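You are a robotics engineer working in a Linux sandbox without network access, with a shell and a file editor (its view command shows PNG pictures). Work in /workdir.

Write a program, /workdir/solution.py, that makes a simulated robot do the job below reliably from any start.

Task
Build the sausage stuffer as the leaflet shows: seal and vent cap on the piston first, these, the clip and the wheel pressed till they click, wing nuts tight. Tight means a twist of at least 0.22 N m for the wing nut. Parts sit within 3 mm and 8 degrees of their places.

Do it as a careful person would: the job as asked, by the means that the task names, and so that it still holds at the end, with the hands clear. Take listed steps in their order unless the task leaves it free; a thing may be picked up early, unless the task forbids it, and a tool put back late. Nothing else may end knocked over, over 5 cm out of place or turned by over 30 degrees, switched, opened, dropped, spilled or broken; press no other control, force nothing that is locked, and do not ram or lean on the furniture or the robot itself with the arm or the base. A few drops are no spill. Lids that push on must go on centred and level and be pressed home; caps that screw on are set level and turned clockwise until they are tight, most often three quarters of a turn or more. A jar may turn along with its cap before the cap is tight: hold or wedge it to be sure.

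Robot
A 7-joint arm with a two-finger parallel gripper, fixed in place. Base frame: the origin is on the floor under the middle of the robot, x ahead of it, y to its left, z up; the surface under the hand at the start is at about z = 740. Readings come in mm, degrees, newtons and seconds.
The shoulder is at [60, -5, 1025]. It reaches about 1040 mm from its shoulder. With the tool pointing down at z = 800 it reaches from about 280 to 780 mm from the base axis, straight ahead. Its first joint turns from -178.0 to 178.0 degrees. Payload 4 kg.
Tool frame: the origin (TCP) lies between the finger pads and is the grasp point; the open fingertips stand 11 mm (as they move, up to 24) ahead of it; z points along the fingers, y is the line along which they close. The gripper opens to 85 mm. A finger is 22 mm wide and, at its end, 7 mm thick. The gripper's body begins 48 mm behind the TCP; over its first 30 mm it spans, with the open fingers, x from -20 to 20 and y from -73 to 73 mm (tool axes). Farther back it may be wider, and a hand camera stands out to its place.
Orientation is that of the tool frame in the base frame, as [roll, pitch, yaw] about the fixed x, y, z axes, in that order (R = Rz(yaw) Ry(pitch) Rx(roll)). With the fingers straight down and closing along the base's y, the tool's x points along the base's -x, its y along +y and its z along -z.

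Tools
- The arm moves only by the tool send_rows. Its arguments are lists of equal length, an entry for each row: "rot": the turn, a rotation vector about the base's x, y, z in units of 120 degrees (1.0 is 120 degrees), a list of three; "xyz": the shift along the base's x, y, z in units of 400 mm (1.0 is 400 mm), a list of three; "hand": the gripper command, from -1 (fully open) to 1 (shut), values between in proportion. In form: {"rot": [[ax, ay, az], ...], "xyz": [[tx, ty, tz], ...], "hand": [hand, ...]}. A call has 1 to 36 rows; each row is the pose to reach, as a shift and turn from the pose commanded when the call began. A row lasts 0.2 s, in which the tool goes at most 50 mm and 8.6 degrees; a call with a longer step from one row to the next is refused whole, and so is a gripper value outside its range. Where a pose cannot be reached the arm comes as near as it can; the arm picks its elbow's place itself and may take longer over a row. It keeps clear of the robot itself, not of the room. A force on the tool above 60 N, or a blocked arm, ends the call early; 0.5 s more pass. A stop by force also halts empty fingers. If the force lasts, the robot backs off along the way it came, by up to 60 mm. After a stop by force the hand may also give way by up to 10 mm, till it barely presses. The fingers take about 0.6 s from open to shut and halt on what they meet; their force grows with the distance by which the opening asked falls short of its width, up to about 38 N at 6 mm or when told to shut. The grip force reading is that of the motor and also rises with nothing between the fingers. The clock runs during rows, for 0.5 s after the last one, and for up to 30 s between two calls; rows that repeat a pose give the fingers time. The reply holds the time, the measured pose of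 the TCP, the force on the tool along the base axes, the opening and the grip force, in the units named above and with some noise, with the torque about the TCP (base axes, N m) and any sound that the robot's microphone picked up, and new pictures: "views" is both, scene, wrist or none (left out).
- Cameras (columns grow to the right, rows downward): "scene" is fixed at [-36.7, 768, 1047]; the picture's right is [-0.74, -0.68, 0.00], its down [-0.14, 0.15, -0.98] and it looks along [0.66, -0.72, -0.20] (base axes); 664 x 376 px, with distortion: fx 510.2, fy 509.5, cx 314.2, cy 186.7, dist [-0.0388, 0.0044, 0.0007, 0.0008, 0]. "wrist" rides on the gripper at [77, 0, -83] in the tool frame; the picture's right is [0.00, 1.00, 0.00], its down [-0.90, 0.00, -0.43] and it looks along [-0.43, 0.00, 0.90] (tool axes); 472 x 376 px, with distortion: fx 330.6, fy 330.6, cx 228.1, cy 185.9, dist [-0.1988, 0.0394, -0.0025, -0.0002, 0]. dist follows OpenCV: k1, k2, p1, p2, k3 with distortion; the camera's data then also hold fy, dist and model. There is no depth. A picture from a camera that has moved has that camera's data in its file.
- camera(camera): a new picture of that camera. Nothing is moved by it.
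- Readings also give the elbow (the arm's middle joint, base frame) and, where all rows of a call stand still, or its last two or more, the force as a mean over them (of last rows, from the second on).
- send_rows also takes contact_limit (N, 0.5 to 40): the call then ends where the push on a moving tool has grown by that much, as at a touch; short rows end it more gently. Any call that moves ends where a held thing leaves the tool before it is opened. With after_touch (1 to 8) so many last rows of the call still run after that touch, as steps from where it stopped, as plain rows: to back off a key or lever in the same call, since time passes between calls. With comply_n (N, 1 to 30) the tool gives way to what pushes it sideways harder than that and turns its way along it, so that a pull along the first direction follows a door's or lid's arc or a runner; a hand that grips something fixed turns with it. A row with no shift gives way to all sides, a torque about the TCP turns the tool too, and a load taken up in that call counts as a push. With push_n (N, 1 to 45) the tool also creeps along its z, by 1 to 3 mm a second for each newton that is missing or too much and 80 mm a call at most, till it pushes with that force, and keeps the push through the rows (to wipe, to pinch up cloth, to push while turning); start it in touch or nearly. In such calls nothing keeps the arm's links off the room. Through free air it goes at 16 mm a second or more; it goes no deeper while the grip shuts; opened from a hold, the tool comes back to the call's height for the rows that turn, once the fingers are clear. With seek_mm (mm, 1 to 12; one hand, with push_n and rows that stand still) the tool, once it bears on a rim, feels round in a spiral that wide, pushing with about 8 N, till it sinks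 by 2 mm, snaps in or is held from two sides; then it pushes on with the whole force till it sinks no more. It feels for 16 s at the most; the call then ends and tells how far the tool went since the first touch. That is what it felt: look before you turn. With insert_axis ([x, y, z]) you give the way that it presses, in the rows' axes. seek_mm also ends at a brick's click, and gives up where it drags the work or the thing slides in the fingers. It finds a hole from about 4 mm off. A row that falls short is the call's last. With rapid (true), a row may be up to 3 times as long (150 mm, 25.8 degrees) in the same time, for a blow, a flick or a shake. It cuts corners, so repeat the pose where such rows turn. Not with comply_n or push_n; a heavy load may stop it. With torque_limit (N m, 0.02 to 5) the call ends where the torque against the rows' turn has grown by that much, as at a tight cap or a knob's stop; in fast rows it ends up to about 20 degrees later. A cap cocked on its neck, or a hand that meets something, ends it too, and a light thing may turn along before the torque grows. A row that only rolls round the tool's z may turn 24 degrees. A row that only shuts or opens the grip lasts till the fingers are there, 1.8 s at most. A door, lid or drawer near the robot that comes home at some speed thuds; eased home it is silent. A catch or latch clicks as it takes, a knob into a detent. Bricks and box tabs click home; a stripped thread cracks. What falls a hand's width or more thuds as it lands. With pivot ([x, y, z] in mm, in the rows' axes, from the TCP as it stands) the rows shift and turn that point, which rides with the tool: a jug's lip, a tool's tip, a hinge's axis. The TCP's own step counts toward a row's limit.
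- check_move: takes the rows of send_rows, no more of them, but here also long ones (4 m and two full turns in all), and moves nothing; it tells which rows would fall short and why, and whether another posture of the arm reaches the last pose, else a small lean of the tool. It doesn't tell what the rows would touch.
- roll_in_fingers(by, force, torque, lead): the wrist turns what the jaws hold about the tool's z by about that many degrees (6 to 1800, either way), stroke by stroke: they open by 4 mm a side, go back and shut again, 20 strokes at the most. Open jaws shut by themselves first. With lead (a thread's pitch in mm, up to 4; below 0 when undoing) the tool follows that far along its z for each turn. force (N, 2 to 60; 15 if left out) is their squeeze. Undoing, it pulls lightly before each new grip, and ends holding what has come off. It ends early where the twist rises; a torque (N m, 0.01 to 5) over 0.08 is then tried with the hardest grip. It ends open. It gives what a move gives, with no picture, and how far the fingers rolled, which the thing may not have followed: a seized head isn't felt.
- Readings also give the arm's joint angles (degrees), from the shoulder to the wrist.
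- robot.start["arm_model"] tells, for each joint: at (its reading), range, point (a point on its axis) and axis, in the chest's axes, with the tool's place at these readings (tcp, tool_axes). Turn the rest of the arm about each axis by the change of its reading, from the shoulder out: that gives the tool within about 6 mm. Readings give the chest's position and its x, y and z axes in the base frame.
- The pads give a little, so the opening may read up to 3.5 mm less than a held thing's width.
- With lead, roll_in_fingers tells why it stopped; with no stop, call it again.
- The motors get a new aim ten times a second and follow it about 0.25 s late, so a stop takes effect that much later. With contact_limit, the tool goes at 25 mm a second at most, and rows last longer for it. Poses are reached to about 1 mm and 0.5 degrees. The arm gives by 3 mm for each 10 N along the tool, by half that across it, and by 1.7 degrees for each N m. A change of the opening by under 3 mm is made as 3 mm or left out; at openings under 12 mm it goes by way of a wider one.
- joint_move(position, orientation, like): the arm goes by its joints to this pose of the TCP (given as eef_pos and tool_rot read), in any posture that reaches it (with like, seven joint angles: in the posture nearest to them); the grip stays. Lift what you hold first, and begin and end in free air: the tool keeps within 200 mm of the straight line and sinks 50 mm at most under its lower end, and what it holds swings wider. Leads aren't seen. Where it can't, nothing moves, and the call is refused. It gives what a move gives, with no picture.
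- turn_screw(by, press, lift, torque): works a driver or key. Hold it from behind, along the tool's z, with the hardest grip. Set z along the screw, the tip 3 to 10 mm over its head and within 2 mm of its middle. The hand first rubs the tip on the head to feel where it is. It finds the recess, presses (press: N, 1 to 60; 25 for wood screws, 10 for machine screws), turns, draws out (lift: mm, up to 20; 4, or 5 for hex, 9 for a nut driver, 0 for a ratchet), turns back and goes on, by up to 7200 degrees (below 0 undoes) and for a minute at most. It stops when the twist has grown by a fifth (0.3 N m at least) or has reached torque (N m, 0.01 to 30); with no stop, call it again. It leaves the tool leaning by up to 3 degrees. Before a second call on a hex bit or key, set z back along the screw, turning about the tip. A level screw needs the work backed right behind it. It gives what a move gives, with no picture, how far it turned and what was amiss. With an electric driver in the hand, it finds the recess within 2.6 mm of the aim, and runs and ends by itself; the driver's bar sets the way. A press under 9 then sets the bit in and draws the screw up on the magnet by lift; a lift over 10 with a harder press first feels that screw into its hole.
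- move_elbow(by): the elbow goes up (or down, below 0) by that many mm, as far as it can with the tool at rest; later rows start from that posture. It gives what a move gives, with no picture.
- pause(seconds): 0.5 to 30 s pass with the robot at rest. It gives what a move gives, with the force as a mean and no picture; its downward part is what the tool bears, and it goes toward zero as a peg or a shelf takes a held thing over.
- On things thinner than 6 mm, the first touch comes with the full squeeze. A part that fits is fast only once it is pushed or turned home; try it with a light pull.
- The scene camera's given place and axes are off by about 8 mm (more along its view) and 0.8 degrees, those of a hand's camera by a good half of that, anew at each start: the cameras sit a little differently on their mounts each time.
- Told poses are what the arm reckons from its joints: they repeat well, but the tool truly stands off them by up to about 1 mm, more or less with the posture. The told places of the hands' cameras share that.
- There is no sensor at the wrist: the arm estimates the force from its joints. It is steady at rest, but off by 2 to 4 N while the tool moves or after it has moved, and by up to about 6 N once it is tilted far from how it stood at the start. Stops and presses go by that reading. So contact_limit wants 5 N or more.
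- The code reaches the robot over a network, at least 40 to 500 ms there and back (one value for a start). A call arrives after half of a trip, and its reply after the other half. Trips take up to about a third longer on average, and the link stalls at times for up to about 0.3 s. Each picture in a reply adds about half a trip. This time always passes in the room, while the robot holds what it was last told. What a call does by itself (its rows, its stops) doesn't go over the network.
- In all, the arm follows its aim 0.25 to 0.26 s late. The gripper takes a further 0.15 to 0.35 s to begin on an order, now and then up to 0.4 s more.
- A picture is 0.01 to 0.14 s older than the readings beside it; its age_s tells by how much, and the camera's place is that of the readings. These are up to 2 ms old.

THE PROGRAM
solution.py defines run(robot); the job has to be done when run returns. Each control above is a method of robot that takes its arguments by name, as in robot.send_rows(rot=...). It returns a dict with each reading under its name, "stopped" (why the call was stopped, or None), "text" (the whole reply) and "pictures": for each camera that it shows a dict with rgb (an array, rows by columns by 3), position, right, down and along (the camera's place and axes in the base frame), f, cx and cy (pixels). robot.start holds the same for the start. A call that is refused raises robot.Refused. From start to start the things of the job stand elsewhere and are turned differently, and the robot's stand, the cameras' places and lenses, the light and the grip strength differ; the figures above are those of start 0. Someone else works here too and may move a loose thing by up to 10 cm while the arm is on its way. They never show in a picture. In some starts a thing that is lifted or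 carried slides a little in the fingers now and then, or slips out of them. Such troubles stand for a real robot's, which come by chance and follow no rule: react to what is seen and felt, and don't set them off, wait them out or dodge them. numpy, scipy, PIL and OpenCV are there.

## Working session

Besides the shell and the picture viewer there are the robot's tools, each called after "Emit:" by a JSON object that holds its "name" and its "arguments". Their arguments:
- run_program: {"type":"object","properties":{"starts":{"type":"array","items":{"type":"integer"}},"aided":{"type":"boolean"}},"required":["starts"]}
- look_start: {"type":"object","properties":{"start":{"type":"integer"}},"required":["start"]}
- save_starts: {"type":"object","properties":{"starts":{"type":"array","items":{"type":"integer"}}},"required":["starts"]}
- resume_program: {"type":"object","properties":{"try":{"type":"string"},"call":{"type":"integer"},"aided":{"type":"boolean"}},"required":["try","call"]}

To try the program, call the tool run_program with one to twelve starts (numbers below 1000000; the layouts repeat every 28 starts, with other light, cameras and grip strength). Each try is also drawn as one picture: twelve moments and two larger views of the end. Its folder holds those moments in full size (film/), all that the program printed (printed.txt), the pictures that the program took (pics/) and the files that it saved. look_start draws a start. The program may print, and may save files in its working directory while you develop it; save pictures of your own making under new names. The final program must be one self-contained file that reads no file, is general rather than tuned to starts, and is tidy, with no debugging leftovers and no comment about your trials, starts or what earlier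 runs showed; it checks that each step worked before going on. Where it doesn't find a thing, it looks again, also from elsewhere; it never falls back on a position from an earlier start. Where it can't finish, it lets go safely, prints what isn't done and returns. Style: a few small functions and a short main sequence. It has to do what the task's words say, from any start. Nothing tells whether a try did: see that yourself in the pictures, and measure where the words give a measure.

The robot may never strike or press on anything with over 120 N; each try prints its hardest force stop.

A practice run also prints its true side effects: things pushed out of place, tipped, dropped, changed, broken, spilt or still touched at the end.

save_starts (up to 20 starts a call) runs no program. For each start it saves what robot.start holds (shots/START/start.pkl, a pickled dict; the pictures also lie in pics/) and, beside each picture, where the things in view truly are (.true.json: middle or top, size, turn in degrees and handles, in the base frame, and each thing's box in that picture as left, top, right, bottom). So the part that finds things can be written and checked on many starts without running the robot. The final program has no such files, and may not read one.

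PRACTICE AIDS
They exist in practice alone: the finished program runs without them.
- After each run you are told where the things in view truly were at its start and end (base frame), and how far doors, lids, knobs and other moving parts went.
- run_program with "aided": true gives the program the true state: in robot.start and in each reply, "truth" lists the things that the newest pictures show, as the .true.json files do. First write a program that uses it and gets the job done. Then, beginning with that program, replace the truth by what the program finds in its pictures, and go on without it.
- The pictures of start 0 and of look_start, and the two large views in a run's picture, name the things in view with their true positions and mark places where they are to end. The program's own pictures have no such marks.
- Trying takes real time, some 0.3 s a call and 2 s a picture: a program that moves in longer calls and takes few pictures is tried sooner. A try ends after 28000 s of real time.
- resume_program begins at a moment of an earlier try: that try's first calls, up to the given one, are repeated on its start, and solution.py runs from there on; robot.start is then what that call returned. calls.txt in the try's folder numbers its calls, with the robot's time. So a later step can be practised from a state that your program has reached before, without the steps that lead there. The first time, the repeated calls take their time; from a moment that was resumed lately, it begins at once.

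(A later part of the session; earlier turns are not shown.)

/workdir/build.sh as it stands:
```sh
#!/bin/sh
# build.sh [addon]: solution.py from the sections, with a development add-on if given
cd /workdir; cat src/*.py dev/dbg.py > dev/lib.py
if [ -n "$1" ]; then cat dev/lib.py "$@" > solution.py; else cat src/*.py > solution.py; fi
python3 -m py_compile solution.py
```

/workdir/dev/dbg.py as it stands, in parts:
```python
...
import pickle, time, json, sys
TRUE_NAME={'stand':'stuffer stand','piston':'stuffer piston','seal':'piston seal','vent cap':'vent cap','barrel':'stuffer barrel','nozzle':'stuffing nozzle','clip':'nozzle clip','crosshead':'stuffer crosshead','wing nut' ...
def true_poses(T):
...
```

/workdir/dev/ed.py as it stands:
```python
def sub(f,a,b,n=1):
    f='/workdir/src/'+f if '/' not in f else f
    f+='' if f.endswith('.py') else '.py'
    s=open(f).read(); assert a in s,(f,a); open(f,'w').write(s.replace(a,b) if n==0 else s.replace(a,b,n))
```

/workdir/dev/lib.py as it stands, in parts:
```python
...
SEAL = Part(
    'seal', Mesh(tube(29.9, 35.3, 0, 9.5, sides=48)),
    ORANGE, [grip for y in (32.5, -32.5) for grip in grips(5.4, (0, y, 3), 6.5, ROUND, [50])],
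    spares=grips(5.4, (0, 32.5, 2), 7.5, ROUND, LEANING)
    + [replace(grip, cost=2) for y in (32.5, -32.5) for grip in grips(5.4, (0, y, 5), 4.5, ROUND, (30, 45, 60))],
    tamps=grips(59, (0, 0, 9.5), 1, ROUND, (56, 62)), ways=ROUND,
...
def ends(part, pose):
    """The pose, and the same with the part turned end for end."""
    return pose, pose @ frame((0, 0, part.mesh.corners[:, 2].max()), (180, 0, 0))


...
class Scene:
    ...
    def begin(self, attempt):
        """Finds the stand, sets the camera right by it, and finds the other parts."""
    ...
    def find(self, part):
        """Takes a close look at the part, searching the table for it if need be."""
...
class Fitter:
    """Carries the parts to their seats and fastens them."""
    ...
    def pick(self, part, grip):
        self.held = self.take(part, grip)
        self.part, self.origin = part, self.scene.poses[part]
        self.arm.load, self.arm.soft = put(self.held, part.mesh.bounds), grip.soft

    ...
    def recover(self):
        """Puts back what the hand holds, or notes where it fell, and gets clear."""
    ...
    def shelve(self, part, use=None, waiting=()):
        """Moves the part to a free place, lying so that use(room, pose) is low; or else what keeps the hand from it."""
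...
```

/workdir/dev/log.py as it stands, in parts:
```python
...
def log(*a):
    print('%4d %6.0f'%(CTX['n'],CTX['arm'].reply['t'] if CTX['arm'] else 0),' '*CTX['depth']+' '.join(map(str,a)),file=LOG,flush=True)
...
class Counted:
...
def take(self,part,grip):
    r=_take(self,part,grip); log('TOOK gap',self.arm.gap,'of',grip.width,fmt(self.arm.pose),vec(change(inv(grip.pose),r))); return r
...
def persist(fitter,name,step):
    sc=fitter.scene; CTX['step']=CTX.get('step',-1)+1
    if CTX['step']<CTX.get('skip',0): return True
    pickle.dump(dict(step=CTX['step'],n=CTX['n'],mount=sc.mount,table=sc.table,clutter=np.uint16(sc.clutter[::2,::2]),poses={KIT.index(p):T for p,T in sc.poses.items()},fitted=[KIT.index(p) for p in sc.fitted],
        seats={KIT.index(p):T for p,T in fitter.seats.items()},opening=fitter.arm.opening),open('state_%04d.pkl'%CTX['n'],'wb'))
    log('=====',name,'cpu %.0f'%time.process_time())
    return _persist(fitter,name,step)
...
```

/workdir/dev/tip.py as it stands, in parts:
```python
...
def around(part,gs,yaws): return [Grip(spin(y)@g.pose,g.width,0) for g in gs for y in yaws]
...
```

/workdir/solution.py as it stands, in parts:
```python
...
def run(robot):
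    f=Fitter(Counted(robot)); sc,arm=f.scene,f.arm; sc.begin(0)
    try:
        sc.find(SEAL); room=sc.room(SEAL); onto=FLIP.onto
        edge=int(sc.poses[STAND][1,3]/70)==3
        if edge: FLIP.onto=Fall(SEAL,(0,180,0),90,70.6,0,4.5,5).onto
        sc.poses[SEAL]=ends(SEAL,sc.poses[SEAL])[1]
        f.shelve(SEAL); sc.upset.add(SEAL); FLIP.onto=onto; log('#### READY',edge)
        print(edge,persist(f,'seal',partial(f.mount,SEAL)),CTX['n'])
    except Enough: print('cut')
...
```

```bash
cd /workdir; cat dev/log.py
```

```text
# ======== logging add-on
LOG=open('log.txt','w'); CTX=dict(depth=0,arm=None,fitter=None,n=0,truth=None,meta=[],loud=False,locating=0)
def log(*a):
    print('%4d %6.0f'%(CTX['n'],CTX['arm'].reply['t'] if CTX['arm'] else 0),' '*CTX['depth']+' '.join(map(str,a)),file=LOG,flush=True)
def brief(a):
    if isinstance(a,Part): return a.name+(str(NUTS.index(a)) if a in NUTS else '')
    if isinstance(a,np.ndarray) and a.shape==(4,4): return fmt(a)
    if isinstance(a,Grip): return 'grip(%.0f)'%a.width
    if isinstance(a,(int,float,bool,np.floating,np.bool_)): return '%.4g'%a
    if isinstance(a,np.ndarray) and a.size<7: return vec(a)
    return ''
def trace(cls,name,loud=False,result=False):
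    f=getattr(cls,name)
    def g(self,*a,**k):
        if cls is Fitter: CTX['fitter']=self
        log(name,*map(brief,a)); CTX['depth']+=1; was=CTX['loud']; CTX['loud']=loud or was; t=time.process_time()
        try:
            r=f(self,*a,**k)
            if result: log('->',brief(r))
            return r
        except Trouble as e:
            if not getattr(e,'told',0): log('TROUBLE',e,'gap',CTX['arm'].gap); e.told=1
            raise
        finally: CTX['depth']-=1; CTX['loud']=was
    setattr(cls,name,g)
for n in 'right take pick set_down recover shelve clear draw_stand fetch insert fit tamp tighten mount release flip_seal shift_seal'.split(): trace(Fitter,n)
for n in 'begin sweep find upend'.split(): trace(Scene,n)
trace(Scene,'confirm',result=True)
trace(Arm,'bear',True); trace(Arm,'lower',True); trace(Arm,'turn',True); trace(Arm,'wring',True); trace(Arm,'feel',True)
_note=Arm.note
def note(self,o):
    CTX['arm']=self
    try: return _note(self,o)
    finally:
        if CTX['loud'] or o['stopped'] or o.get('heard'): log('.',fmt(self.pose),'F',vec(self.force),'Tz %.2f'%o['ft_torque'][2],'gap',o['finger_gap'],o.get('heard',''),(o['stopped'] or '')[:50],o['text'].split('first touch')[-1][:30].replace('\n',' ') if CTX.get('text') else '')
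Arm.note=note
class Enough(BaseException): pass
class Counted:
    def __init__(self,robot): self.r=robot; self.start=robot.start; self.Refused=robot.Refused
    def __getattr__(self,name):
        def f(**k):
            CTX['n']+=1
            if CTX['n']>LIMIT: raise Enough
            try: o=getattr(self.r,name)(**k)
            except self.Refused as e: log('REFUSED',name,e,k if name=='joint_move' else '',vec(CTX['arm'].angles)); raise
            if name=='camera': CTX['truth']=o.get('truth')
            return o
        return f
def versus(part,pose):
    if not part: return ''
    c=[t for t in CTX['truth'] or [] if t['name']==TRUE_NAME[part.name]]
    if not c: return ''
    b=part.mesh.bounds.mean(0); m=put(pose,b); t=min(c,key=lambda t:norm(m-t['centre']))
    return 'est-true %s yaw %.0f/%.0f tilt %s'%(vec(m-t['centre']),heading(*pose[:,0]),t['yaw'],t['tilt'])
def owner(mesh):
    sc=CTX['fitter'].scene if CTX['fitter'] else None
    return next((p for p in KIT if p.mesh.solids[0] is mesh.solids[0]),None)
_align=align
def align(mesh,pose,shots,others,*a,**k):
    new,m=_align(mesh,pose,shots,others,*a,**k); p=owner(mesh); CTX['last']=new
    if not CTX['locating']:
        log('align',brief(p),'d',vec(change(pose,new)),'m %.2f'%m,fmt(new),versus(p,new))
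        snap(shots,mesh,new,others,p)
    else: CTX['cands'].append('%.2f+%.2f'%(CTX['fill'],m))
    return new,m
_tumble=tumble
def tumble(*a):
    r=_tumble(*a); CTX['cands'][-1]+='/%.2f'%r[1]; return r
def snap(shots,mesh,new,others,p):
    sc=CTX['fitter'].scene
    if len(shots)<5: cv2.imwrite('v%04d_%s.jpg'%(CTX['n'],brief(p).replace(' ','')),np.hstack([overlay(s,[(mesh,new)],others) for s in shots]),[cv2.IMWRITE_JPEG_QUALITY,88])
_spot=spot
def spot(*a):
    for pose,fill in _spot(*a):
        if fill<=.4 and CTX['locating']: CTX['cands'].append('%.2f'%fill)
        yield pose,fill
_guesses=Scene.guesses
def guesses(*a):
    for pose,fill in _guesses(*a):
        CTX['fill']=fill
        yield pose,fill
Scene.guesses=guesses
_locate=Scene.locate
def locate(self,part,shots,*a):
    sides=a[2] if len(a)>2 else []
    CTX['locating']=1; CTX['cands']=[]; old=self.poses.get(part)
    r=_locate(self,part,shots,*a); CTX['locating']=0
    log('locate',brief(part),' '.join(CTX['cands']),*([fmt(self.poses[part]),versus(part,self.poses[part]) if len(shots)==1 else ''] if r else ['NOT FOUND']))
    if r: snap([*shots,*sides],self.mesh(part),self.poses[part],self.things(part).values(),part)
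    return r
Scene.locate=locate
_carry=Fitter.carry; _reaches=Arm.reaches
def reaches(self,poses):
    r=_reaches(self,poses); CTX['checks']+=1; CTX['way']=poses if r else None; return r
Arm.reaches=reaches
def carry(self,goal,drop):
    CTX['checks']=0; a=self.arm; p0,q0=a.pose,a.angles; load=put(self.held,self.scene.mesh(self.part).surface(6)); name=brief(self.part)
    try: _carry(self,goal,drop)
    finally:
        w=CTX.get('way')
        log('CARRY',name,'checks',CTX['checks'],'from',fmt(p0),'to',fmt(goal),'q',vec(q0,0),vec(a.angles,0),'elbow',a.reply['elbow'][2],
            'h '+vec([put(p,load)[:,2].min()-TABLE for p in w[::2]],0) if w else 'HIGH')
Fitter.carry=carry
_sight=Fitter.sight
def sight(self):
    old=self.held; s=_sight(self); p,u,_=s.edges(self.scene.mesh(self.part),s.tool@old,[])
    log('SIGHT',brief(self.part),'px %.1f'%norm(s.pixels(p,CTX['last'])-u,axis=1).mean(),'old',versus(self.part,s.tool@old),'fit',versus(self.part,s.tool@self.held)); return s
Fitter.sight=sight
_insert=Fitter.insert
def insert(self,part,seat):
    r=_insert(self,part,seat); log('IN',brief(part),vec(change(self.scene.poses[part.host]@seat@inv(self.held),self.arm.pose))); return r
Fitter.insert=insert
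_feel=Arm.feel
def feel(self):
    CTX['text']=1
    try: return _feel(self)
    finally: CTX['text']=0
Arm.feel=feel
_take=Fitter.take
def take(self,part,grip):
    r=_take(self,part,grip); log('TOOK gap',self.arm.gap,'of',grip.width,fmt(self.arm.pose),vec(change(inv(grip.pose),r))); return r
Fitter.take=take
_hollow=hollow
def hollow(pose,shots):
    r=_hollow(pose,shots); log('hollow %.2f'%r,fmt(pose)); return r
_cal=calibrate
def calibrate(pose,shots):
    r=_cal(pose,shots); log('calibrate',fmt(r[0]),vec(change(np.eye(4),r[1])),'m %.2f'%r[2]); return r
_shoot=Scene.shoot
def shoot(self):
    s=_shoot(self); f=CTX['fitter']
    CTX['meta'].append(dict(n=CTX['n'],pic={k:v for k,v in s.picture.items() if k!='rgb'},tool=s.tool,gap=self.arm.gap,mount=self.mount,table=self.table,truth=CTX['truth'],
        poses={KIT.index(p):T for p,T in self.poses.items()},upset=[KIT.index(p) for p in self.upset],fitted=[KIT.index(p) for p in self.fitted],held=f.held,part=KIT.index(f.part) if f.part else None))
    pickle.dump(CTX['meta'],open('meta.pkl','wb'))
    return s
Scene.shoot=shoot
_init=Fitter.__init__
def init(self,robot):
    CTX['fitter']=self; _init(self,robot)
    if STATE:
        sc=self.scene; S=pickle.loads(zlib.decompress(base64.b64decode(STATE))); CTX['n']=CTX['from']=S['n']
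        sc.mount,sc.table,sc.clutter=S['mount'],S['table'],np.float32(S['clutter']).repeat(2,0).repeat(2,1); sc.poses={KIT[k]:T for k,T in S['poses'].items()}
        sc.fitted=tuple(KIT[k] for k in S['fitted']); self.seats={KIT[k]:T for k,T in S['seats'].items()}; self.arm.opening=S['opening']; CTX['skip']=S['step']
Fitter.__init__=init
_persist=persist
def persist(fitter,name,step):
    sc=fitter.scene; CTX['step']=CTX.get('step',-1)+1
    if CTX['step']<CTX.get('skip',0): return True
    pickle.dump(dict(step=CTX['step'],n=CTX['n'],mount=sc.mount,table=sc.table,clutter=np.uint16(sc.clutter[::2,::2]),poses={KIT.index(p):T for p,T in sc.poses.items()},fitted=[KIT.index(p) for p in sc.fitted],
        seats={KIT.index(p):T for p,T in fitter.seats.items()},opening=fitter.arm.opening),open('state_%04d.pkl'%CTX['n'],'wb'))
    log('=====',name,'cpu %.0f'%time.process_time())
    return _persist(fitter,name,step)
import zlib,base64,warnings; warnings.filterwarnings('ignore',message='Gimbal')
LIMIT=2500; STATE=None; _run=run
def run(robot):
    try: _run(Counted(robot))
    except Enough: print('cut at the call limit')
    log('end cpu %.0f'%time.process_time())
```

```bash
cd /workdir; sed -n '60,160p' runs/068_start14/log.txt | cut -c1-190; ls runs/068_start14 | head -80 | tr '\n' ' '
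```

```text
 136    295    align piston d (0.5 -0.1 0.0 0.0 0.0 -0.5) m 0.71 [618.3 215.8 740.0 | 0.0 0.0 -145.2] est-true (-0.7 -0.2 0.0) yaw -145/-145 tilt 0
 137    297    lower 21.5
 138    300     . [607.9 247.5 783.8 | -179.6 -49.1 4.4] F (-0.9 -0.5 3.5) Tz 0.16 gap 5.6  stopped in row 12: the force on the tool changed b 
 138    300    bear 3 (-1.0 -0.3 1.4)
 138    300   IN seal (1.0 0.2 7.5 0.2 0.1 -0.3)
 139    301   release
 141    304  confirm seal [0.0 0.0 9.0 | 0.0 0.0 180.0]
 142    304   align seal d (-0.2 0.4 -8.9 -0.0 0.1 -0.4) m 0.70 [618.2 216.2 748.6 | 0.0 0.1 34.4] est-true (-0.8 0.2 -0.6) yaw 34/146 tilt 180
 142    304   -> 1
 142    304  tamp seal
 147    313   align piston d (-0.0 0.1 0.0 0.0 0.0 0.0) m 0.61 [618.3 215.9 740.0 | 0.0 0.0 -145.1] est-true (-0.7 -0.1 0.0) yaw -145/-145 tilt 0
 150    317   lower 13
 151    319    . [608.9 218.2 778.2 | 180.0 -55.8 -10.2] F (-1.2 0.2 3.9) Tz -0.02 gap 59.6  stopped in row 7: the force on the tool changed by 
 151    319   bear 34 (-0.9 -0.4 0.7)
 152    321    . [609.0 218.3 778.0 | 180.0 -56.1 -10.3] F (-3.2 -0.2 9.3) Tz -0.07 gap 59.6   
 153    322    . [609.4 218.4 777.9 | -179.9 -56.5 -10.3] F (-3.6 -0.6 14.8) Tz 0.03 gap 60.0   
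 154    324    . [609.6 218.6 777.9 | 180.0 -56.8 -10.4] F (-4.8 -2.2 21.2) Tz 0.05 gap 60.0   
 155    326    . [609.7 218.7 777.7 | -179.9 -57.2 -10.5] F (-4.0 -1.4 26.2) Tz -0.05 gap 60.0   
 156    327    . [609.9 218.9 777.5 | -179.9 -57.6 -10.6] F (-4.3 -2.5 32.7) Tz 0.06 gap 60.8   
 157    328    . [610.0 218.9 777.5 | -179.9 -57.7 -10.4] F (-5.0 -2.9 34.3) Tz 0.14 gap 60.8   
 158    330   . [604.6 215.6 792.1 | 180.0 -54.1 -10.0] F (0.9 0.0 1.7) Tz -0.02 gap 58.8  stopped in row 2: the held thing left the tool; th 
 159    331  flip_seal
 159    331   find piston
 165    343    locate piston 0.74+0.65 0.24 0.23 0.45+0.66 [615.7 214.8 740.0 | 0.0 0.0 2.4] est-true (-0.3 -0.2 0.0) yaw 2/-144 tilt 0
 177    366    align piston d (0.0 -0.0 0.0 0.0 0.0 0.0) m 0.65 [615.7 214.8 740.0 | 0.0 0.0 2.4] est-true (-0.3 -0.2 0.0) yaw 2/-144 tilt 0
 177    366    align piston d (-0.6 -0.5 0.0 0.0 0.0 0.0) m 0.63 [615.1 214.3 740.0 | 0.0 0.0 2.4] est-true (-0.9 -0.7 0.0) yaw 2/-144 tilt 0
 177    366    align piston d (-0.5 -0.5 0.0 0.0 0.0 0.0) m 0.68 [615.2 214.3 740.0 | 0.0 0.0 2.4] est-true (-0.8 -0.7 0.0) yaw 2/-144 tilt 0
 177    366    align piston d (0.0 0.0 0.0 0.0 0.0 -0.2) m 0.67 [615.7 214.8 740.0 | 0.0 0.0 -144.8] est-true (-0.3 -0.2 0.0) yaw -145/-144 tilt 0
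 177    366   shift_seal  25
 177    366    pick seal grip(71)
 177    366     take seal grip(71)
 183    382      align seal d (-0.9 -0.3 0.0 0.0 0.0 1.9) m 0.59 [614.8 214.5 749.0 | 0.0 0.0 -142.9] est-true (-1.2 -0.5 -0.2) yaw -143/147 tilt 180
 186    389     TOOK gap 70.4 of 70.6 [609.3 215.2 768.4 | 179.9 -60.2 -7.9] (-0.2 0.0 0.4 -0.0 -0.2 0.0)
 188    393    . [588.2 218.8 791.8 | 180.0 -60.2 -7.9] F (0.1 -0.4 0.9) Tz 0.03 gap 59.6  stopped in row 6: the held thing left the tool; th 
 188    393    TROUBLE it slipped out of the fingers gap 59.6
 188    393 recover
 190    396 mount seal 1
 190    396  right piston
 190    396   find piston
 195    405    locate piston 0.48+0.74 0.22 0.20 0.45+0.74 [615.5 214.4 740.0 | 0.0 0.0 -7.0] est-true (-0.5 0.4 0.0) yaw -7/-144 tilt 0
 207    428    align piston d (-0.0 0.1 0.0 0.0 0.0 0.0) m 0.75 [615.5 214.4 740.0 | 0.0 0.0 -7.0] est-true (-0.5 0.4 0.0) yaw -7/-144 tilt 0
 207    428    align piston d (-0.2 -0.2 0.0 0.0 0.0 0.0) m 0.69 [615.3 214.1 740.0 | 0.0 0.0 -7.0] est-true (-0.7 0.1 0.0) yaw -7/-144 tilt 0
 207    428    align piston d (-0.1 -0.3 0.0 0.0 0.0 0.0) m 0.68 [615.4 214.0 740.0 | 0.0 0.0 -7.0] est-true (-0.6 0.0 0.0) yaw -7/-144 tilt 0
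 207    428    align piston d (0.0 0.0 0.0 0.0 0.0 0.2) m 0.72 [615.5 214.4 740.0 | 0.0 0.0 -144.8] est-true (-0.5 0.4 0.0) yaw -145/-144 tilt 0
 207    428  confirm seal [0.0 0.0 9.0 | 0.0 0.0 180.0]
 208    428   align seal d (-0.4 -0.2 -8.3 -0.0 -0.0 -0.2) m 0.39 [615.2 214.2 749.2 | -0.0 0.0 35.0] est-true (18.2 -3.8 -4.1) yaw 35/145 tilt 156
 213    440   align seal d (-0.4 -0.1 -9.5 -0.0 -0.1 0.1) m 0.51 [615.1 214.2 748.0 | -0.1 -0.1 35.4] est-true (18.1 -3.8 -5.2) yaw 35/145 tilt 156
 218    450   align seal d (0.0 -0.1 -3.0 -0.0 0.2 0.5) m 0.46 [615.6 214.3 754.5 | 0.1 0.1 35.7] est-true (18.6 -3.7 1.3) yaw 36/145 tilt 156
 218    450   -> 
 218    450  fit seal
 218    450   fetch seal
 218    450    right piston
 218    450     find piston
 222    458      locate piston 0.48+0.74 0.22 0.17 0.45+0.74 [615.7 214.1 740.0 | 0.0 0.0 2.4] est-true (-0.3 0.1 0.0) yaw 2/-144 tilt 0
 234    481      align piston d (-0.0 0.0 0.0 0.0 0.0 0.0) m 0.75 [615.6 214.2 740.0 | 0.0 0.0 2.4] est-true (-0.4 0.2 0.0) yaw 2/-144 tilt 0
 234    481      align piston d (-0.3 0.1 0.0 0.0 0.0 0.0) m 0.70 [615.4 214.3 740.0 | 0.0 0.0 2.4] est-true (-0.6 0.3 0.0) yaw 2/-144 tilt 0
 234    481      align piston d (-0.7 -0.2 0.0 0.0 0.0 0.0) m 0.68 [615.0 213.9 740.0 | 0.0 0.0 2.4] est-true (-1.0 -0.1 0.0) yaw 2/-144 tilt 0
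 234    481      align piston d (0.0 0.0 0.0 0.0 0.0 -0.1) m 0.72 [615.7 214.1 740.0 | 0.0 0.0 -144.7] est-true (-0.3 0.1 0.0) yaw -145/-144 tilt 0
 234    481    right seal
 234    481     find seal
 239    492      locate seal 0.60+0.59/0.73 0.15 0.14 0.35 0.35+0.22/0.35 0.33 0.33+0.21/0.23 0.32 0.32+0.37/0.46 [597.5 218.0 751.6 | 5.5 3.5 1.4] est-true (0.8 -0.5 -1.6) yaw 1/145 tilt 15
 255    531      locate seal 0.60+0.43/0.67 0.15 0.14 0.35 0.35+0.23/0.29 0.33 0.33+0.21/0.28 0.32 0.32+0.26/0.32 [598.9 217.3 755.0 | -2.3 -23.1 -4.5] est-true (0.0 -0.4 1.4) yaw -4/145 til
 255    531     shift_seal  0
 255    531      pick seal grip(71)
 255    531       take seal grip(71)
 262    550        align seal d (-0.6 -0.1 0.0 -0.0 -0.0 4.2) m 0.49 [598.3 217.2 755.0 | -2.3 -23.1 -0.3] est-true (-0.6 -0.6 1.4) yaw -0/145 tilt 156
 268    560       TOOK gap 70.8 of 70.6 [587.0 219.0 772.4 | -169.7 -67.4 -24.4] (0.3 0.0 0.0 0.0 0.2 0.0)
 269    562      . [586.7 219.2 793.2 | -169.8 -67.3 -24.7] F (0.5 -1.1 0.3) Tz -0.02 gap 62.4  stopped in row 5: the held thing left the tool; th 
 269    562      TROUBLE it slipped out of the fingers gap 62.4
 269    562 recover
 271    566 mount seal 2
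 271    566  right piston
 271    566   find piston
 277    577    locate piston 0.45+0.74 0.26 0.21 0.45+0.72 [615.8 213.2 740.0 | 0.0 0.0 -1.7] est-true (-0.2 0.2 0.0) yaw -2/-145 tilt 0
 289    600    align piston d (0.0 0.0 0.0 0.0 0.0 0.0) m 0.74 [615.8 213.2 740.0 | 0.0 0.0 -1.7] est-true (-0.2 0.2 0.0) yaw -2/-145 tilt 0
 289    600    align piston d (-0.3 -0.1 0.0 0.0 0.0 0.0) m 0.67 [615.5 213.1 740.0 | 0.0 0.0 -1.7] est-true (-0.5 0.1 0.0) yaw -2/-145 tilt 0
 289    600    align piston d (-0.3 -0.3 0.0 0.0 0.0 0.0) m 0.68 [615.5 213.0 740.0 | 0.0 0.0 -1.7] est-true (-0.5 -0.0 0.0) yaw -2/-145 tilt 0
 289    600    align piston d (0.0 0.0 0.0 0.0 0.0 0.2) m 0.71 [615.8 213.2 740.0 | 0.0 0.0 -145.5] est-true (-0.2 0.2 0.0) yaw -146/-145 tilt 0
 289    600  fit seal
 289    600   fetch seal
 289    600    right piston
 289    600     find piston
 294    611      locate piston 0.46+0.74 0.25 0.22 0.45+0.73 [615.6 213.4 740.0 | 0.0 0.0 -4.4] est-true (-0.4 0.4 0.0) yaw -4/-145 tilt 0
 306    634      align piston d (0.1 -0.0 0.0 0.0 0.0 0.0) m 0.72 [615.7 213.3 740.0 | 0.0 0.0 -4.4] est-true (-0.3 0.3 0.0) yaw -4/-145 tilt 0
 306    634      align piston d (0.3 -0.0 0.0 0.0 0.0 0.0) m 0.68 [615.9 213.3 740.0 | 0.0 0.0 -4.4] est-true (-0.1 0.3 0.0) yaw -4/-145 tilt 0
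 306    634      align piston d (-0.0 -0.4 0.0 0.0 0.0 0.0) m 0.65 [615.6 213.0 740.0 | 0.0 0.0 -4.4] est-true (-0.4 0.0 0.0) yaw -4/-145 tilt 0
 306    634      align piston d (-0.0 0.0 0.0 0.0 0.0 0.3) m 0.70 [615.6 213.4 740.0 | 0.0 0.0 -145.1] est-true (-0.4 0.4 0.0) yaw -145/-145 tilt 0
 306    634    right seal
 306    634     find seal
 311    645      locate seal 0.60+0.58/0.74 0.15 0.14 0.35 0.35+0.24/0.26 0.34 0.34+0.22/0.23 0.33 0.33+0.33/0.45 [600.7 216.9 752.2 | 5.4 2.6 5.1] est-true (1.0 -0.5 -1.1) yaw 5/145 tilt 15
 327    684      locate seal 0.60+0.47/0.68 0.15 0.14 0.35 0.35+0.23/0.30 0.34 0.34+0.20/0.23 0.33 0.33+0.26/0.32 [602.1 216.3 755.0 | -5.6 -23.0 1.6] est-true (0.2 -0.3 1.4) yaw 2/145 tilt 
 327    684     shift_seal  0
 327    684      pick seal grip(71)
 327    684       take seal grip(71)
 334    702        align seal d (-0.5 0.0 0.0 -0.0 0.0 4.8) m 0.55 [601.6 216.3 755.0 | -5.6 -23.0 6.4] est-true (-0.3 -0.4 1.4) yaw 6/145 tilt 156
 341    714       TOOK gap 70.4 of 70.6 [590.1 217.3 772.8 | -177.8 -68.7 -11.9] (-0.3 0.0 0.0 -0.0 -0.1 0.0)
 344    720      release
 346    724     TROUBLE it hung askew on the piston gap 81.2
 346    724 recover
 348    727 mount seal 3
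 348    727  right piston
calls.txt film film.png log.txt meta.pkl pics printed.txt solution.py state_0070.pkl v0053_seal.jpg v0057_seal.jpg v0077_piston.jpg v0089_piston.jpg v0094_seal.jpg v0108_seal.jpg v0116_seal.jpg v0134_piston.jpg v0134_seal.jpg v0136_piston.jpg v0136_seal.jpg v0142_seal.jpg v0147_piston.jpg v0165_piston.jpg v0177_piston.jpg v0183_seal.jpg v0195_piston.jpg v0207_piston.jpg v0208_seal.jpg v0213_seal.jpg v0218_seal.jpg v0222_piston.jpg v0234_piston.jpg v0239_seal.jpg v0255_seal.jpg v0262_seal.jpg v0277_piston.jpg v0289_piston.jpg v0294_piston.jpg v0306_piston.jpg v0311_seal.jpg v0327_seal.jpg v0334_seal.jpg v0352_piston.jpg v0364_piston.jpg v0365_seal.jpg v0373_piston.jpg v0391_piston.jpg v0403_piston.jpg v0409_seal.jpg v0422_piston.jpg v0434_piston.jpg v0435_seal.jpg v0440_seal.jpg v0445_seal.jpg v0449_piston.jpg v0461_piston.jpg v0466_seal.jpg v0482_seal.jpg v0489_seal.jpg v0510_piston.jpg v0522_piston.jpg v0523_seal.jpg v0531_piston.jpg v0556_piston.jpg v0568_piston.jpg v0574_seal.jpg v0591_piston.jpg v0603_piston.jpg v0604_seal.jpg v0609_seal.jpg v0614_seal.jpg v0618_piston.jpg 
```

```bash
cd /workdir/dev; cat > e_.py <<'EOF'
from ed import sub
sub('h_fitter', """        self.pick(SEAL, around[costs.argmin()])
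""", """        self.take(SEAL, around[costs.argmin()])
""")
EOF
python3 e_.py; cat > x5.py <<'EOF'


# ======== turn the seal over, then fit it
def run(robot):
    f=Fitter(Counted(robot)); sc,arm=f.scene,f.arm; sc.begin(0)
    try:
        for k in range(4):
            sc.find(SEAL)
            t=[t for t in CTX['truth'] if t['name']=='piston seal']
            if t and t[0]['tilt']>20: break
            sc.poses[SEAL]=ends(SEAL,sc.poses[SEAL])[1]
            try: f.shelve(SEAL)
            except Trouble as e: print('setup',e); f.recover()
            sc.upset.add(SEAL)
        log('#### READY',t and t[0]['tilt']); print('ready',t and t[0]['tilt'],CTX['n'])
        print(persist(f,'seal',partial(f.mount,SEAL)),CTX['n'])
    except Enough: print('cut')
LIMIT=700
EOF
cd ..; grep -n "TRUE_NAME" dev/dbg.py | head -3; ./build.sh dev/log.py dev/x5.py
```

```text
5:TRUE_NAME={'stand':'stuffer stand','piston':'stuffer piston','seal':'piston seal','vent cap':'vent cap','barrel':'stuffer barrel','nozzle':'stuffing nozzle','clip':'nozzle clip','crosshead':'stuffer crosshead','wing nut':'wing nut','wheel':'hand wheel'}
9:        c=[t for t in T if t['name']==TRUE_NAME[p.name]]
20:        elif t['name'] not in TRUE_NAME.values() and t['name']!='leaflet':
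```

Emit:
{"name": "run_program", "arguments": {"starts": [3,14,0,7,21,10], "aided": true}}

```text
start 3: the program ran to its end; ended at 1139 s after 648 calls; force stops 0; side effects: none; picture: runs/069_start3/film.png
truly, at the start (base frame, mm): stuffer stand middle [606.0, 264.0, 824.0], turned -89.0 degrees; stuffer barrel middle [588.0, 437.0, 797.0], turned -29.0 degrees; stuffing nozzle middle [459.0, 368.0, 751.0], turned -95.0 degrees; stuffer piston middle [658.0, 76.0, 822.0], turned -151.0 degrees; stuffer crosshead middle [503.0, 89.0, 751.0], turned 54.0 degrees; nozzle clip middle [673.0, 508.0, 748.0], turned -167.0 degrees; piston seal middle [411.0, 469.0, 745.0], turned -8.0 degrees; vent cap middle [386.0, -56.0, 746.0], turned 164.0 degrees; wing nut middle [378.0, 223.0, 750.0], turned -104.0 degrees; wing nut middle [412.0, 167.0, 750.0], turned 107.0 degrees; hand wheel middle [531.0, -10.0, 752.0], turned 39.0 degrees; yellow sprouting tier middle [466.0, -169.0, 761.0], turned 61.0 degrees; orange sprouting tier middle [641.0, -193.0, 761.0], turned 11.0 degrees; siphon cap middle [488.0, -307.0, 751.0], turned -89.0 degrees
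truly, at the end (base frame, mm): stuffer stand middle [606.0, 264.0, 824.0], turned -89.0 degrees; stuffer barrel middle [588.0, 437.0, 797.0], turned -29.0 degrees; stuffing nozzle middle [459.0, 368.0, 751.0], turned -95.0 degrees; stuffer piston middle [637.0, 71.0, 822.0], turned -146.0 degrees; stuffer crosshead middle [503.0, 89.0, 751.0], turned 54.0 degrees; nozzle clip middle [673.0, 508.0, 748.0], turned -167.0 degrees; piston seal middle [637.0, 71.0, 754.0], turned -99.0 degrees; vent cap middle [386.0, -56.0, 746.0], turned 164.0 degrees; wing nut middle [378.0, 223.0, 750.0], turned -104.0 degrees; wing nut middle [412.0, 167.0, 750.0], turned 107.0 degrees; hand wheel middle [531.0, -10.0, 752.0], turned 39.0 degrees; orange sprouting tier middle [641.0, -193.0, 761.0], turned 11.0 degrees; leaflet middle [853.0, 268.0, 873.0], turned -89.0 degrees; yellow sprouting tier middle [466.0, -169.0, 761.0], turned 61.0 degrees; sprouter catch bowl middle [614.0, -365.0, 765.0], turned -89.0 degrees
ready 180 103
Trying to seal: it slipped out of the fingers.
Trying to seal: it has not clicked.
True 648

start 14: the program ran to its end; ended at 837 s after 403 calls; force stops 0; side effects: none; picture: runs/069_start14/film.png
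truly, at the start (base frame, mm): stuffer stand middle [610.0, 423.0, 824.0], turned -71.0 degrees; stuffer barrel middle [593.0, 664.0, 797.0], turned 161.0 degrees; stuffing nozzle middle [423.0, 405.0, 751.0], turned -109.0 degrees; stuffer piston middle [619.0, 216.0, 822.0], turned -145.0 degrees; stuffer crosshead middle [478.0, 193.0, 751.0], turned -5.0 degrees; nozzle clip middle [388.0, 587.0, 748.0], turned -42.0 degrees; piston seal middle [428.0, 686.0, 745.0], turned -139.0 degrees; vent cap middle [548.0, 291.0, 746.0], turned 12.0 degrees; wing nut middle [484.0, 563.0, 750.0], turned 158.0 degrees; wing nut middle [727.0, 182.0, 750.0], turned -83.0 degrees; hand wheel middle [679.0, 137.0, 752.0], turned -127.0 degrees; yellow sprouting tier middle [466.0, -28.0, 761.0], turned 61.0 degrees; orange sprouting tier middle [641.0, -52.0, 761.0], turned 11.0 degrees
truly, at the end (base frame, mm): stuffer stand middle [610.0, 423.0, 824.0], turned -71.0 degrees; stuffer barrel middle [593.0, 664.0, 797.0], turned 161.0 degrees; stuffing nozzle middle [423.0, 405.0, 751.0], turned -109.0 degrees; stuffer piston middle [613.0, 213.0, 822.0], turned -144.0 degrees; stuffer crosshead middle [478.0, 193.0, 751.0], turned -5.0 degrees; nozzle clip middle [388.0, 587.0, 748.0], turned -42.0 degrees; piston seal middle [613.0, 213.0, 754.0], turned 26.0 degrees; vent cap middle [548.0, 291.0, 746.0], turned 12.0 degrees; wing nut middle [484.0, 563.0, 750.0], turned 158.0 degrees; wing nut middle [727.0, 182.0, 750.0], turned -83.0 degrees; hand wheel middle [679.0, 137.0, 752.0], turned -127.0 degrees; orange sprouting tier middle [641.0, -52.0, 761.0], turned 11.0 degrees; yellow sprouting tier middle [466.0, -28.0, 761.0], turned 61.0 degrees; leaflet middle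 [853.0, 410.0, 873.0], turned -89.0 degrees
ready 180 95
Trying to seal: it has not clicked.
True 403

start 0: the program ran to its end; ended at 830 s after 449 calls; force stops 0; side effects: none; picture: runs/069_start0/film.png
truly, at the start (base frame, mm): stuffer stand middle [606.0, 194.0, 824.0], turned -89.0 degrees; stuffer barrel middle [619.0, 444.0, 797.0], turned 85.0 degrees; stuffing nozzle middle [432.0, 255.0, 751.0], turned -78.0 degrees; stuffer piston middle [647.0, 24.0, 822.0], turned -140.0 degrees; stuffer crosshead middle [460.0, -1.0, 751.0], turned -132.0 degrees; nozzle clip middle [374.0, 342.0, 748.0], turned 55.0 degrees; piston seal middle [530.0, 352.0, 745.0], turned -66.0 degrees; vent cap middle [535.0, -75.0, 746.0], turned -151.0 degrees; wing nut middle [432.0, 155.0, 750.0], turned 88.0 degrees; wing nut middle [376.0, 202.0, 750.0], turned -103.0 degrees; hand wheel middle [567.0, -19.0, 752.0], turned 125.0 degrees; yellow sprouting tier middle [466.0, -240.0, 761.0], turned 61.0 degrees; orange sprouting tier middle [641.0, -264.0, 761.0], turned 11.0 degrees; siphon cap middle [488.0, -378.0, 751.0], turned -89.0 degrees; wooden lid knob middle [418.0, -394.0, 754.0], turned -89.0 degrees
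truly, at the end (base frame, mm): stuffer stand middle [606.0, 194.0, 824.0], turned -89.0 degrees; stuffer barrel middle [619.0, 444.0, 797.0], turned 85.0 degrees; stuffing nozzle middle [432.0, 255.0, 751.0], turned -78.0 degrees; stuffer piston middle [637.0, 30.0, 822.0], turned -141.0 degrees; stuffer crosshead middle [460.0, -1.0, 751.0], turned -132.0 degrees; nozzle clip middle [374.0, 342.0, 748.0], turned 55.0 degrees; piston seal middle [637.0, 30.0, 754.0], turned 152.0 degrees; vent cap middle [535.0, -75.0, 746.0], turned -151.0 degrees; wing nut middle [432.0, 155.0, 750.0], turned 88.0 degrees; wing nut middle [376.0, 202.0, 750.0], turned -103.0 degrees; hand wheel middle [567.0, -19.0, 752.0], turned 125.0 degrees; leaflet middle [853.0, 197.0, 873.0], turned -89.0 degrees; orange sprouting tier middle [641.0, -264.0, 761.0], turned 11.0 degrees; yellow sprouting tier middle [466.0, -240.0, 761.0], turned 61.0 degrees
ready 180 113
Trying to seal: it has not clicked.
True 449

start 7: the program ran to its end; ended at 1162 s after 620 calls; force stops 0; side effects: none; picture: runs/069_start7/film.png
truly, at the start (base frame, mm): stuffer stand middle [686.0, 176.0, 824.0], turned -108.0 degrees; stuffer barrel middle [731.0, 443.0, 797.0], turned 159.0 degrees; stuffing nozzle middle [497.0, 232.0, 751.0], turned -69.0 degrees; stuffer piston middle [502.0, 87.0, 822.0], turned 70.0 degrees; stuffer crosshead middle [501.0, -39.0, 751.0], turned -132.0 degrees; nozzle clip middle [526.0, 328.0, 748.0], turned 46.0 degrees; piston seal middle [609.0, 378.0, 745.0], turned -111.0 degrees; vent cap middle [427.0, 149.0, 746.0], turned 17.0 degrees; wing nut middle [512.0, 464.0, 750.0], turned 91.0 degrees; wing nut middle [601.0, -72.0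, 750.0], turned -73.0 degrees; hand wheel middle [643.0, -126.0, 752.0], turned -54.0 degrees; yellow sprouting tier middle [537.0, -240.0, 761.0], turned 61.0 degrees; orange sprouting tier middle [712.0, -264.0, 761.0], turned 11.0 degrees
truly, at the end (base frame, mm): stuffer stand middle [686.0, 176.0, 824.0], turned -108.0 degrees; stuffer barrel middle [731.0, 443.0, 797.0], turned 159.0 degrees; stuffing nozzle middle [497.0, 232.0, 751.0], turned -69.0 degrees; stuffer piston middle [501.0, 86.0, 822.0], turned 70.0 degrees; stuffer crosshead middle [501.0, -39.0, 751.0], turned -132.0 degrees; nozzle clip middle [526.0, 328.0, 748.0], turned 46.0 degrees; piston seal middle [501.0, 86.0, 754.0], turned -31.0 degrees; vent cap middle [427.0, 149.0, 746.0], turned 17.0 degrees; wing nut middle [512.0, 464.0, 750.0], turned 91.0 degrees; wing nut middle [601.0, -72.0, 750.0], turned -73.0 degrees; hand wheel middle [643.0, -126.0, 752.0], turned -54.0 degrees; yellow sprouting tier middle [537.0, -240.0, 761.0], turned 61.0 degrees; orange sprouting tier middle [712.0, -264.0, 761.0], turned 11.0 degrees; leaflet middle [924.0, 197.0, 873.0], turned -89.0 degrees
ready 180 99
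Trying to seal: a pose was out of reach.
Trying to seal: it hung askew on the piston.
Trying to seal: it slipped out of the fingers.
True 620

start 21: the program ran to its end; ended at 1349 s after 700 calls; force stops 0; side effects: none; picture: runs/069_start21/film.png
truly, at the start (base frame, mm): stuffer stand middle [617.0, 307.0, 824.0], turned -81.0 degrees; stuffer barrel middle [639.0, 579.0, 797.0], turned 147.0 degrees; stuffing nozzle middle [422.0, 441.0, 751.0], turned -100.0 degrees; stuffer piston middle [688.0, 62.0, 822.0], turned -162.0 degrees; stuffer crosshead middle [530.0, 170.0, 751.0], turned -33.0 degrees; nozzle clip middle [385.0, 324.0, 748.0], turned -57.0 degrees; piston seal middle [525.0, 494.0, 745.0], turned -54.0 degrees; vent cap middle [512.0, 102.0, 746.0], turned 70.0 degrees; wing nut middle [448.0, 276.0, 750.0], turned -8.0 degrees; wing nut middle [465.0, 84.0, 750.0], turned -33.0 degrees; hand wheel middle [381.0, 36.0, 752.0], turned 162.0 degrees
truly, at the end (base frame, mm): 
ready 180 97
Trying to seal: it slipped out of the fingers.
Trying to seal: the fingers missed the seal.
Trying to seal: it hung askew on the piston.
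cut

start 10: the program ran to its end; ended at 866 s after 465 calls; force stops 0; side effects: none; picture: runs/069_start10/film.png
truly, at the start (base frame, mm): stuffer stand middle [657.0, 251.0, 824.0], turned -84.0 degrees; stuffer barrel middle [710.0, 470.0, 797.0], turned -72.0 degrees; stuffing nozzle middle [484.0, 321.0, 751.0], turned -79.0 degrees; stuffer piston middle [714.0, 71.0, 822.0], turned -134.0 degrees; stuffer crosshead middle [548.0, 16.0, 751.0], turned -141.0 degrees; nozzle clip middle [432.0, 258.0, 748.0], turned -86.0 degrees; piston seal middle [575.0, 512.0, 745.0], turned -41.0 degrees; vent cap middle [443.0, 390.0, 746.0], turned 145.0 degrees; wing nut middle [507.0, 206.0, 750.0], turned 122.0 degrees; wing nut middle [567.0, 405.0, 750.0], turned 36.0 degrees; hand wheel middle [777.0, -6.0, 752.0], turned 95.0 degrees
truly, at the end (base frame, mm): stuffer stand middle [657.0, 251.0, 824.0], turned -84.0 degrees; stuffer barrel middle [710.0, 470.0, 797.0], turned -72.0 degrees; stuffing nozzle middle [484.0, 321.0, 751.0], turned -79.0 degrees; stuffer piston middle [709.0, 71.0, 822.0], turned -136.0 degrees; stuffer crosshead middle [548.0, 16.0, 751.0], turned -141.0 degrees; nozzle clip middle [432.0, 258.0, 748.0], turned -86.0 degrees; piston seal middle [709.0, 71.0, 754.0], turned 125.0 degrees; vent cap middle [443.0, 390.0, 746.0], turned 145.0 degrees; wing nut middle [507.0, 206.0, 750.0], turned 122.0 degrees; wing nut middle [567.0, 405.0, 750.0], turned 36.0 degrees; hand wheel middle [777.0, -6.0, 752.0], turned 95.0 degrees; orange sprouting tier middle [712.0, -193.0, 761.0], turned 11.0 degrees; leaflet middle [924.0, 268.0, 873.0], turned -89.0 degrees; yellow sprouting tier middle [537.0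, -169.0, 761.0], turned 61.0 degrees; sprouter catch bowl middle [685.0, -365.0, 765.0], turned -89.0 degrees; wooden lid knob middle [489.0, -323.0, 754.0], turned -89.0 degrees
ready 180 133
Trying to seal: it has not clicked.
True 465
```

```bash
cd /workdir; ./build.sh; rm -rf old/src_070; cp -r src old/src_070; md5sum solution.py; tail -5 solution.py
```

```text
2801c301d4e6cef167ab4fa79006f431  solution.py
    steps.insert(0, ('find the parts', fitter.scene.begin))
    while steps and persist(fitter, *steps[0]):
        del steps[0]
    persist(fitter, 'get clear', lambda attempt: fitter.recover())
    print('Not done: ' + ', '.join(name for name, _ in steps) + '.' if steps else 'The sausage stuffer is built.')
```

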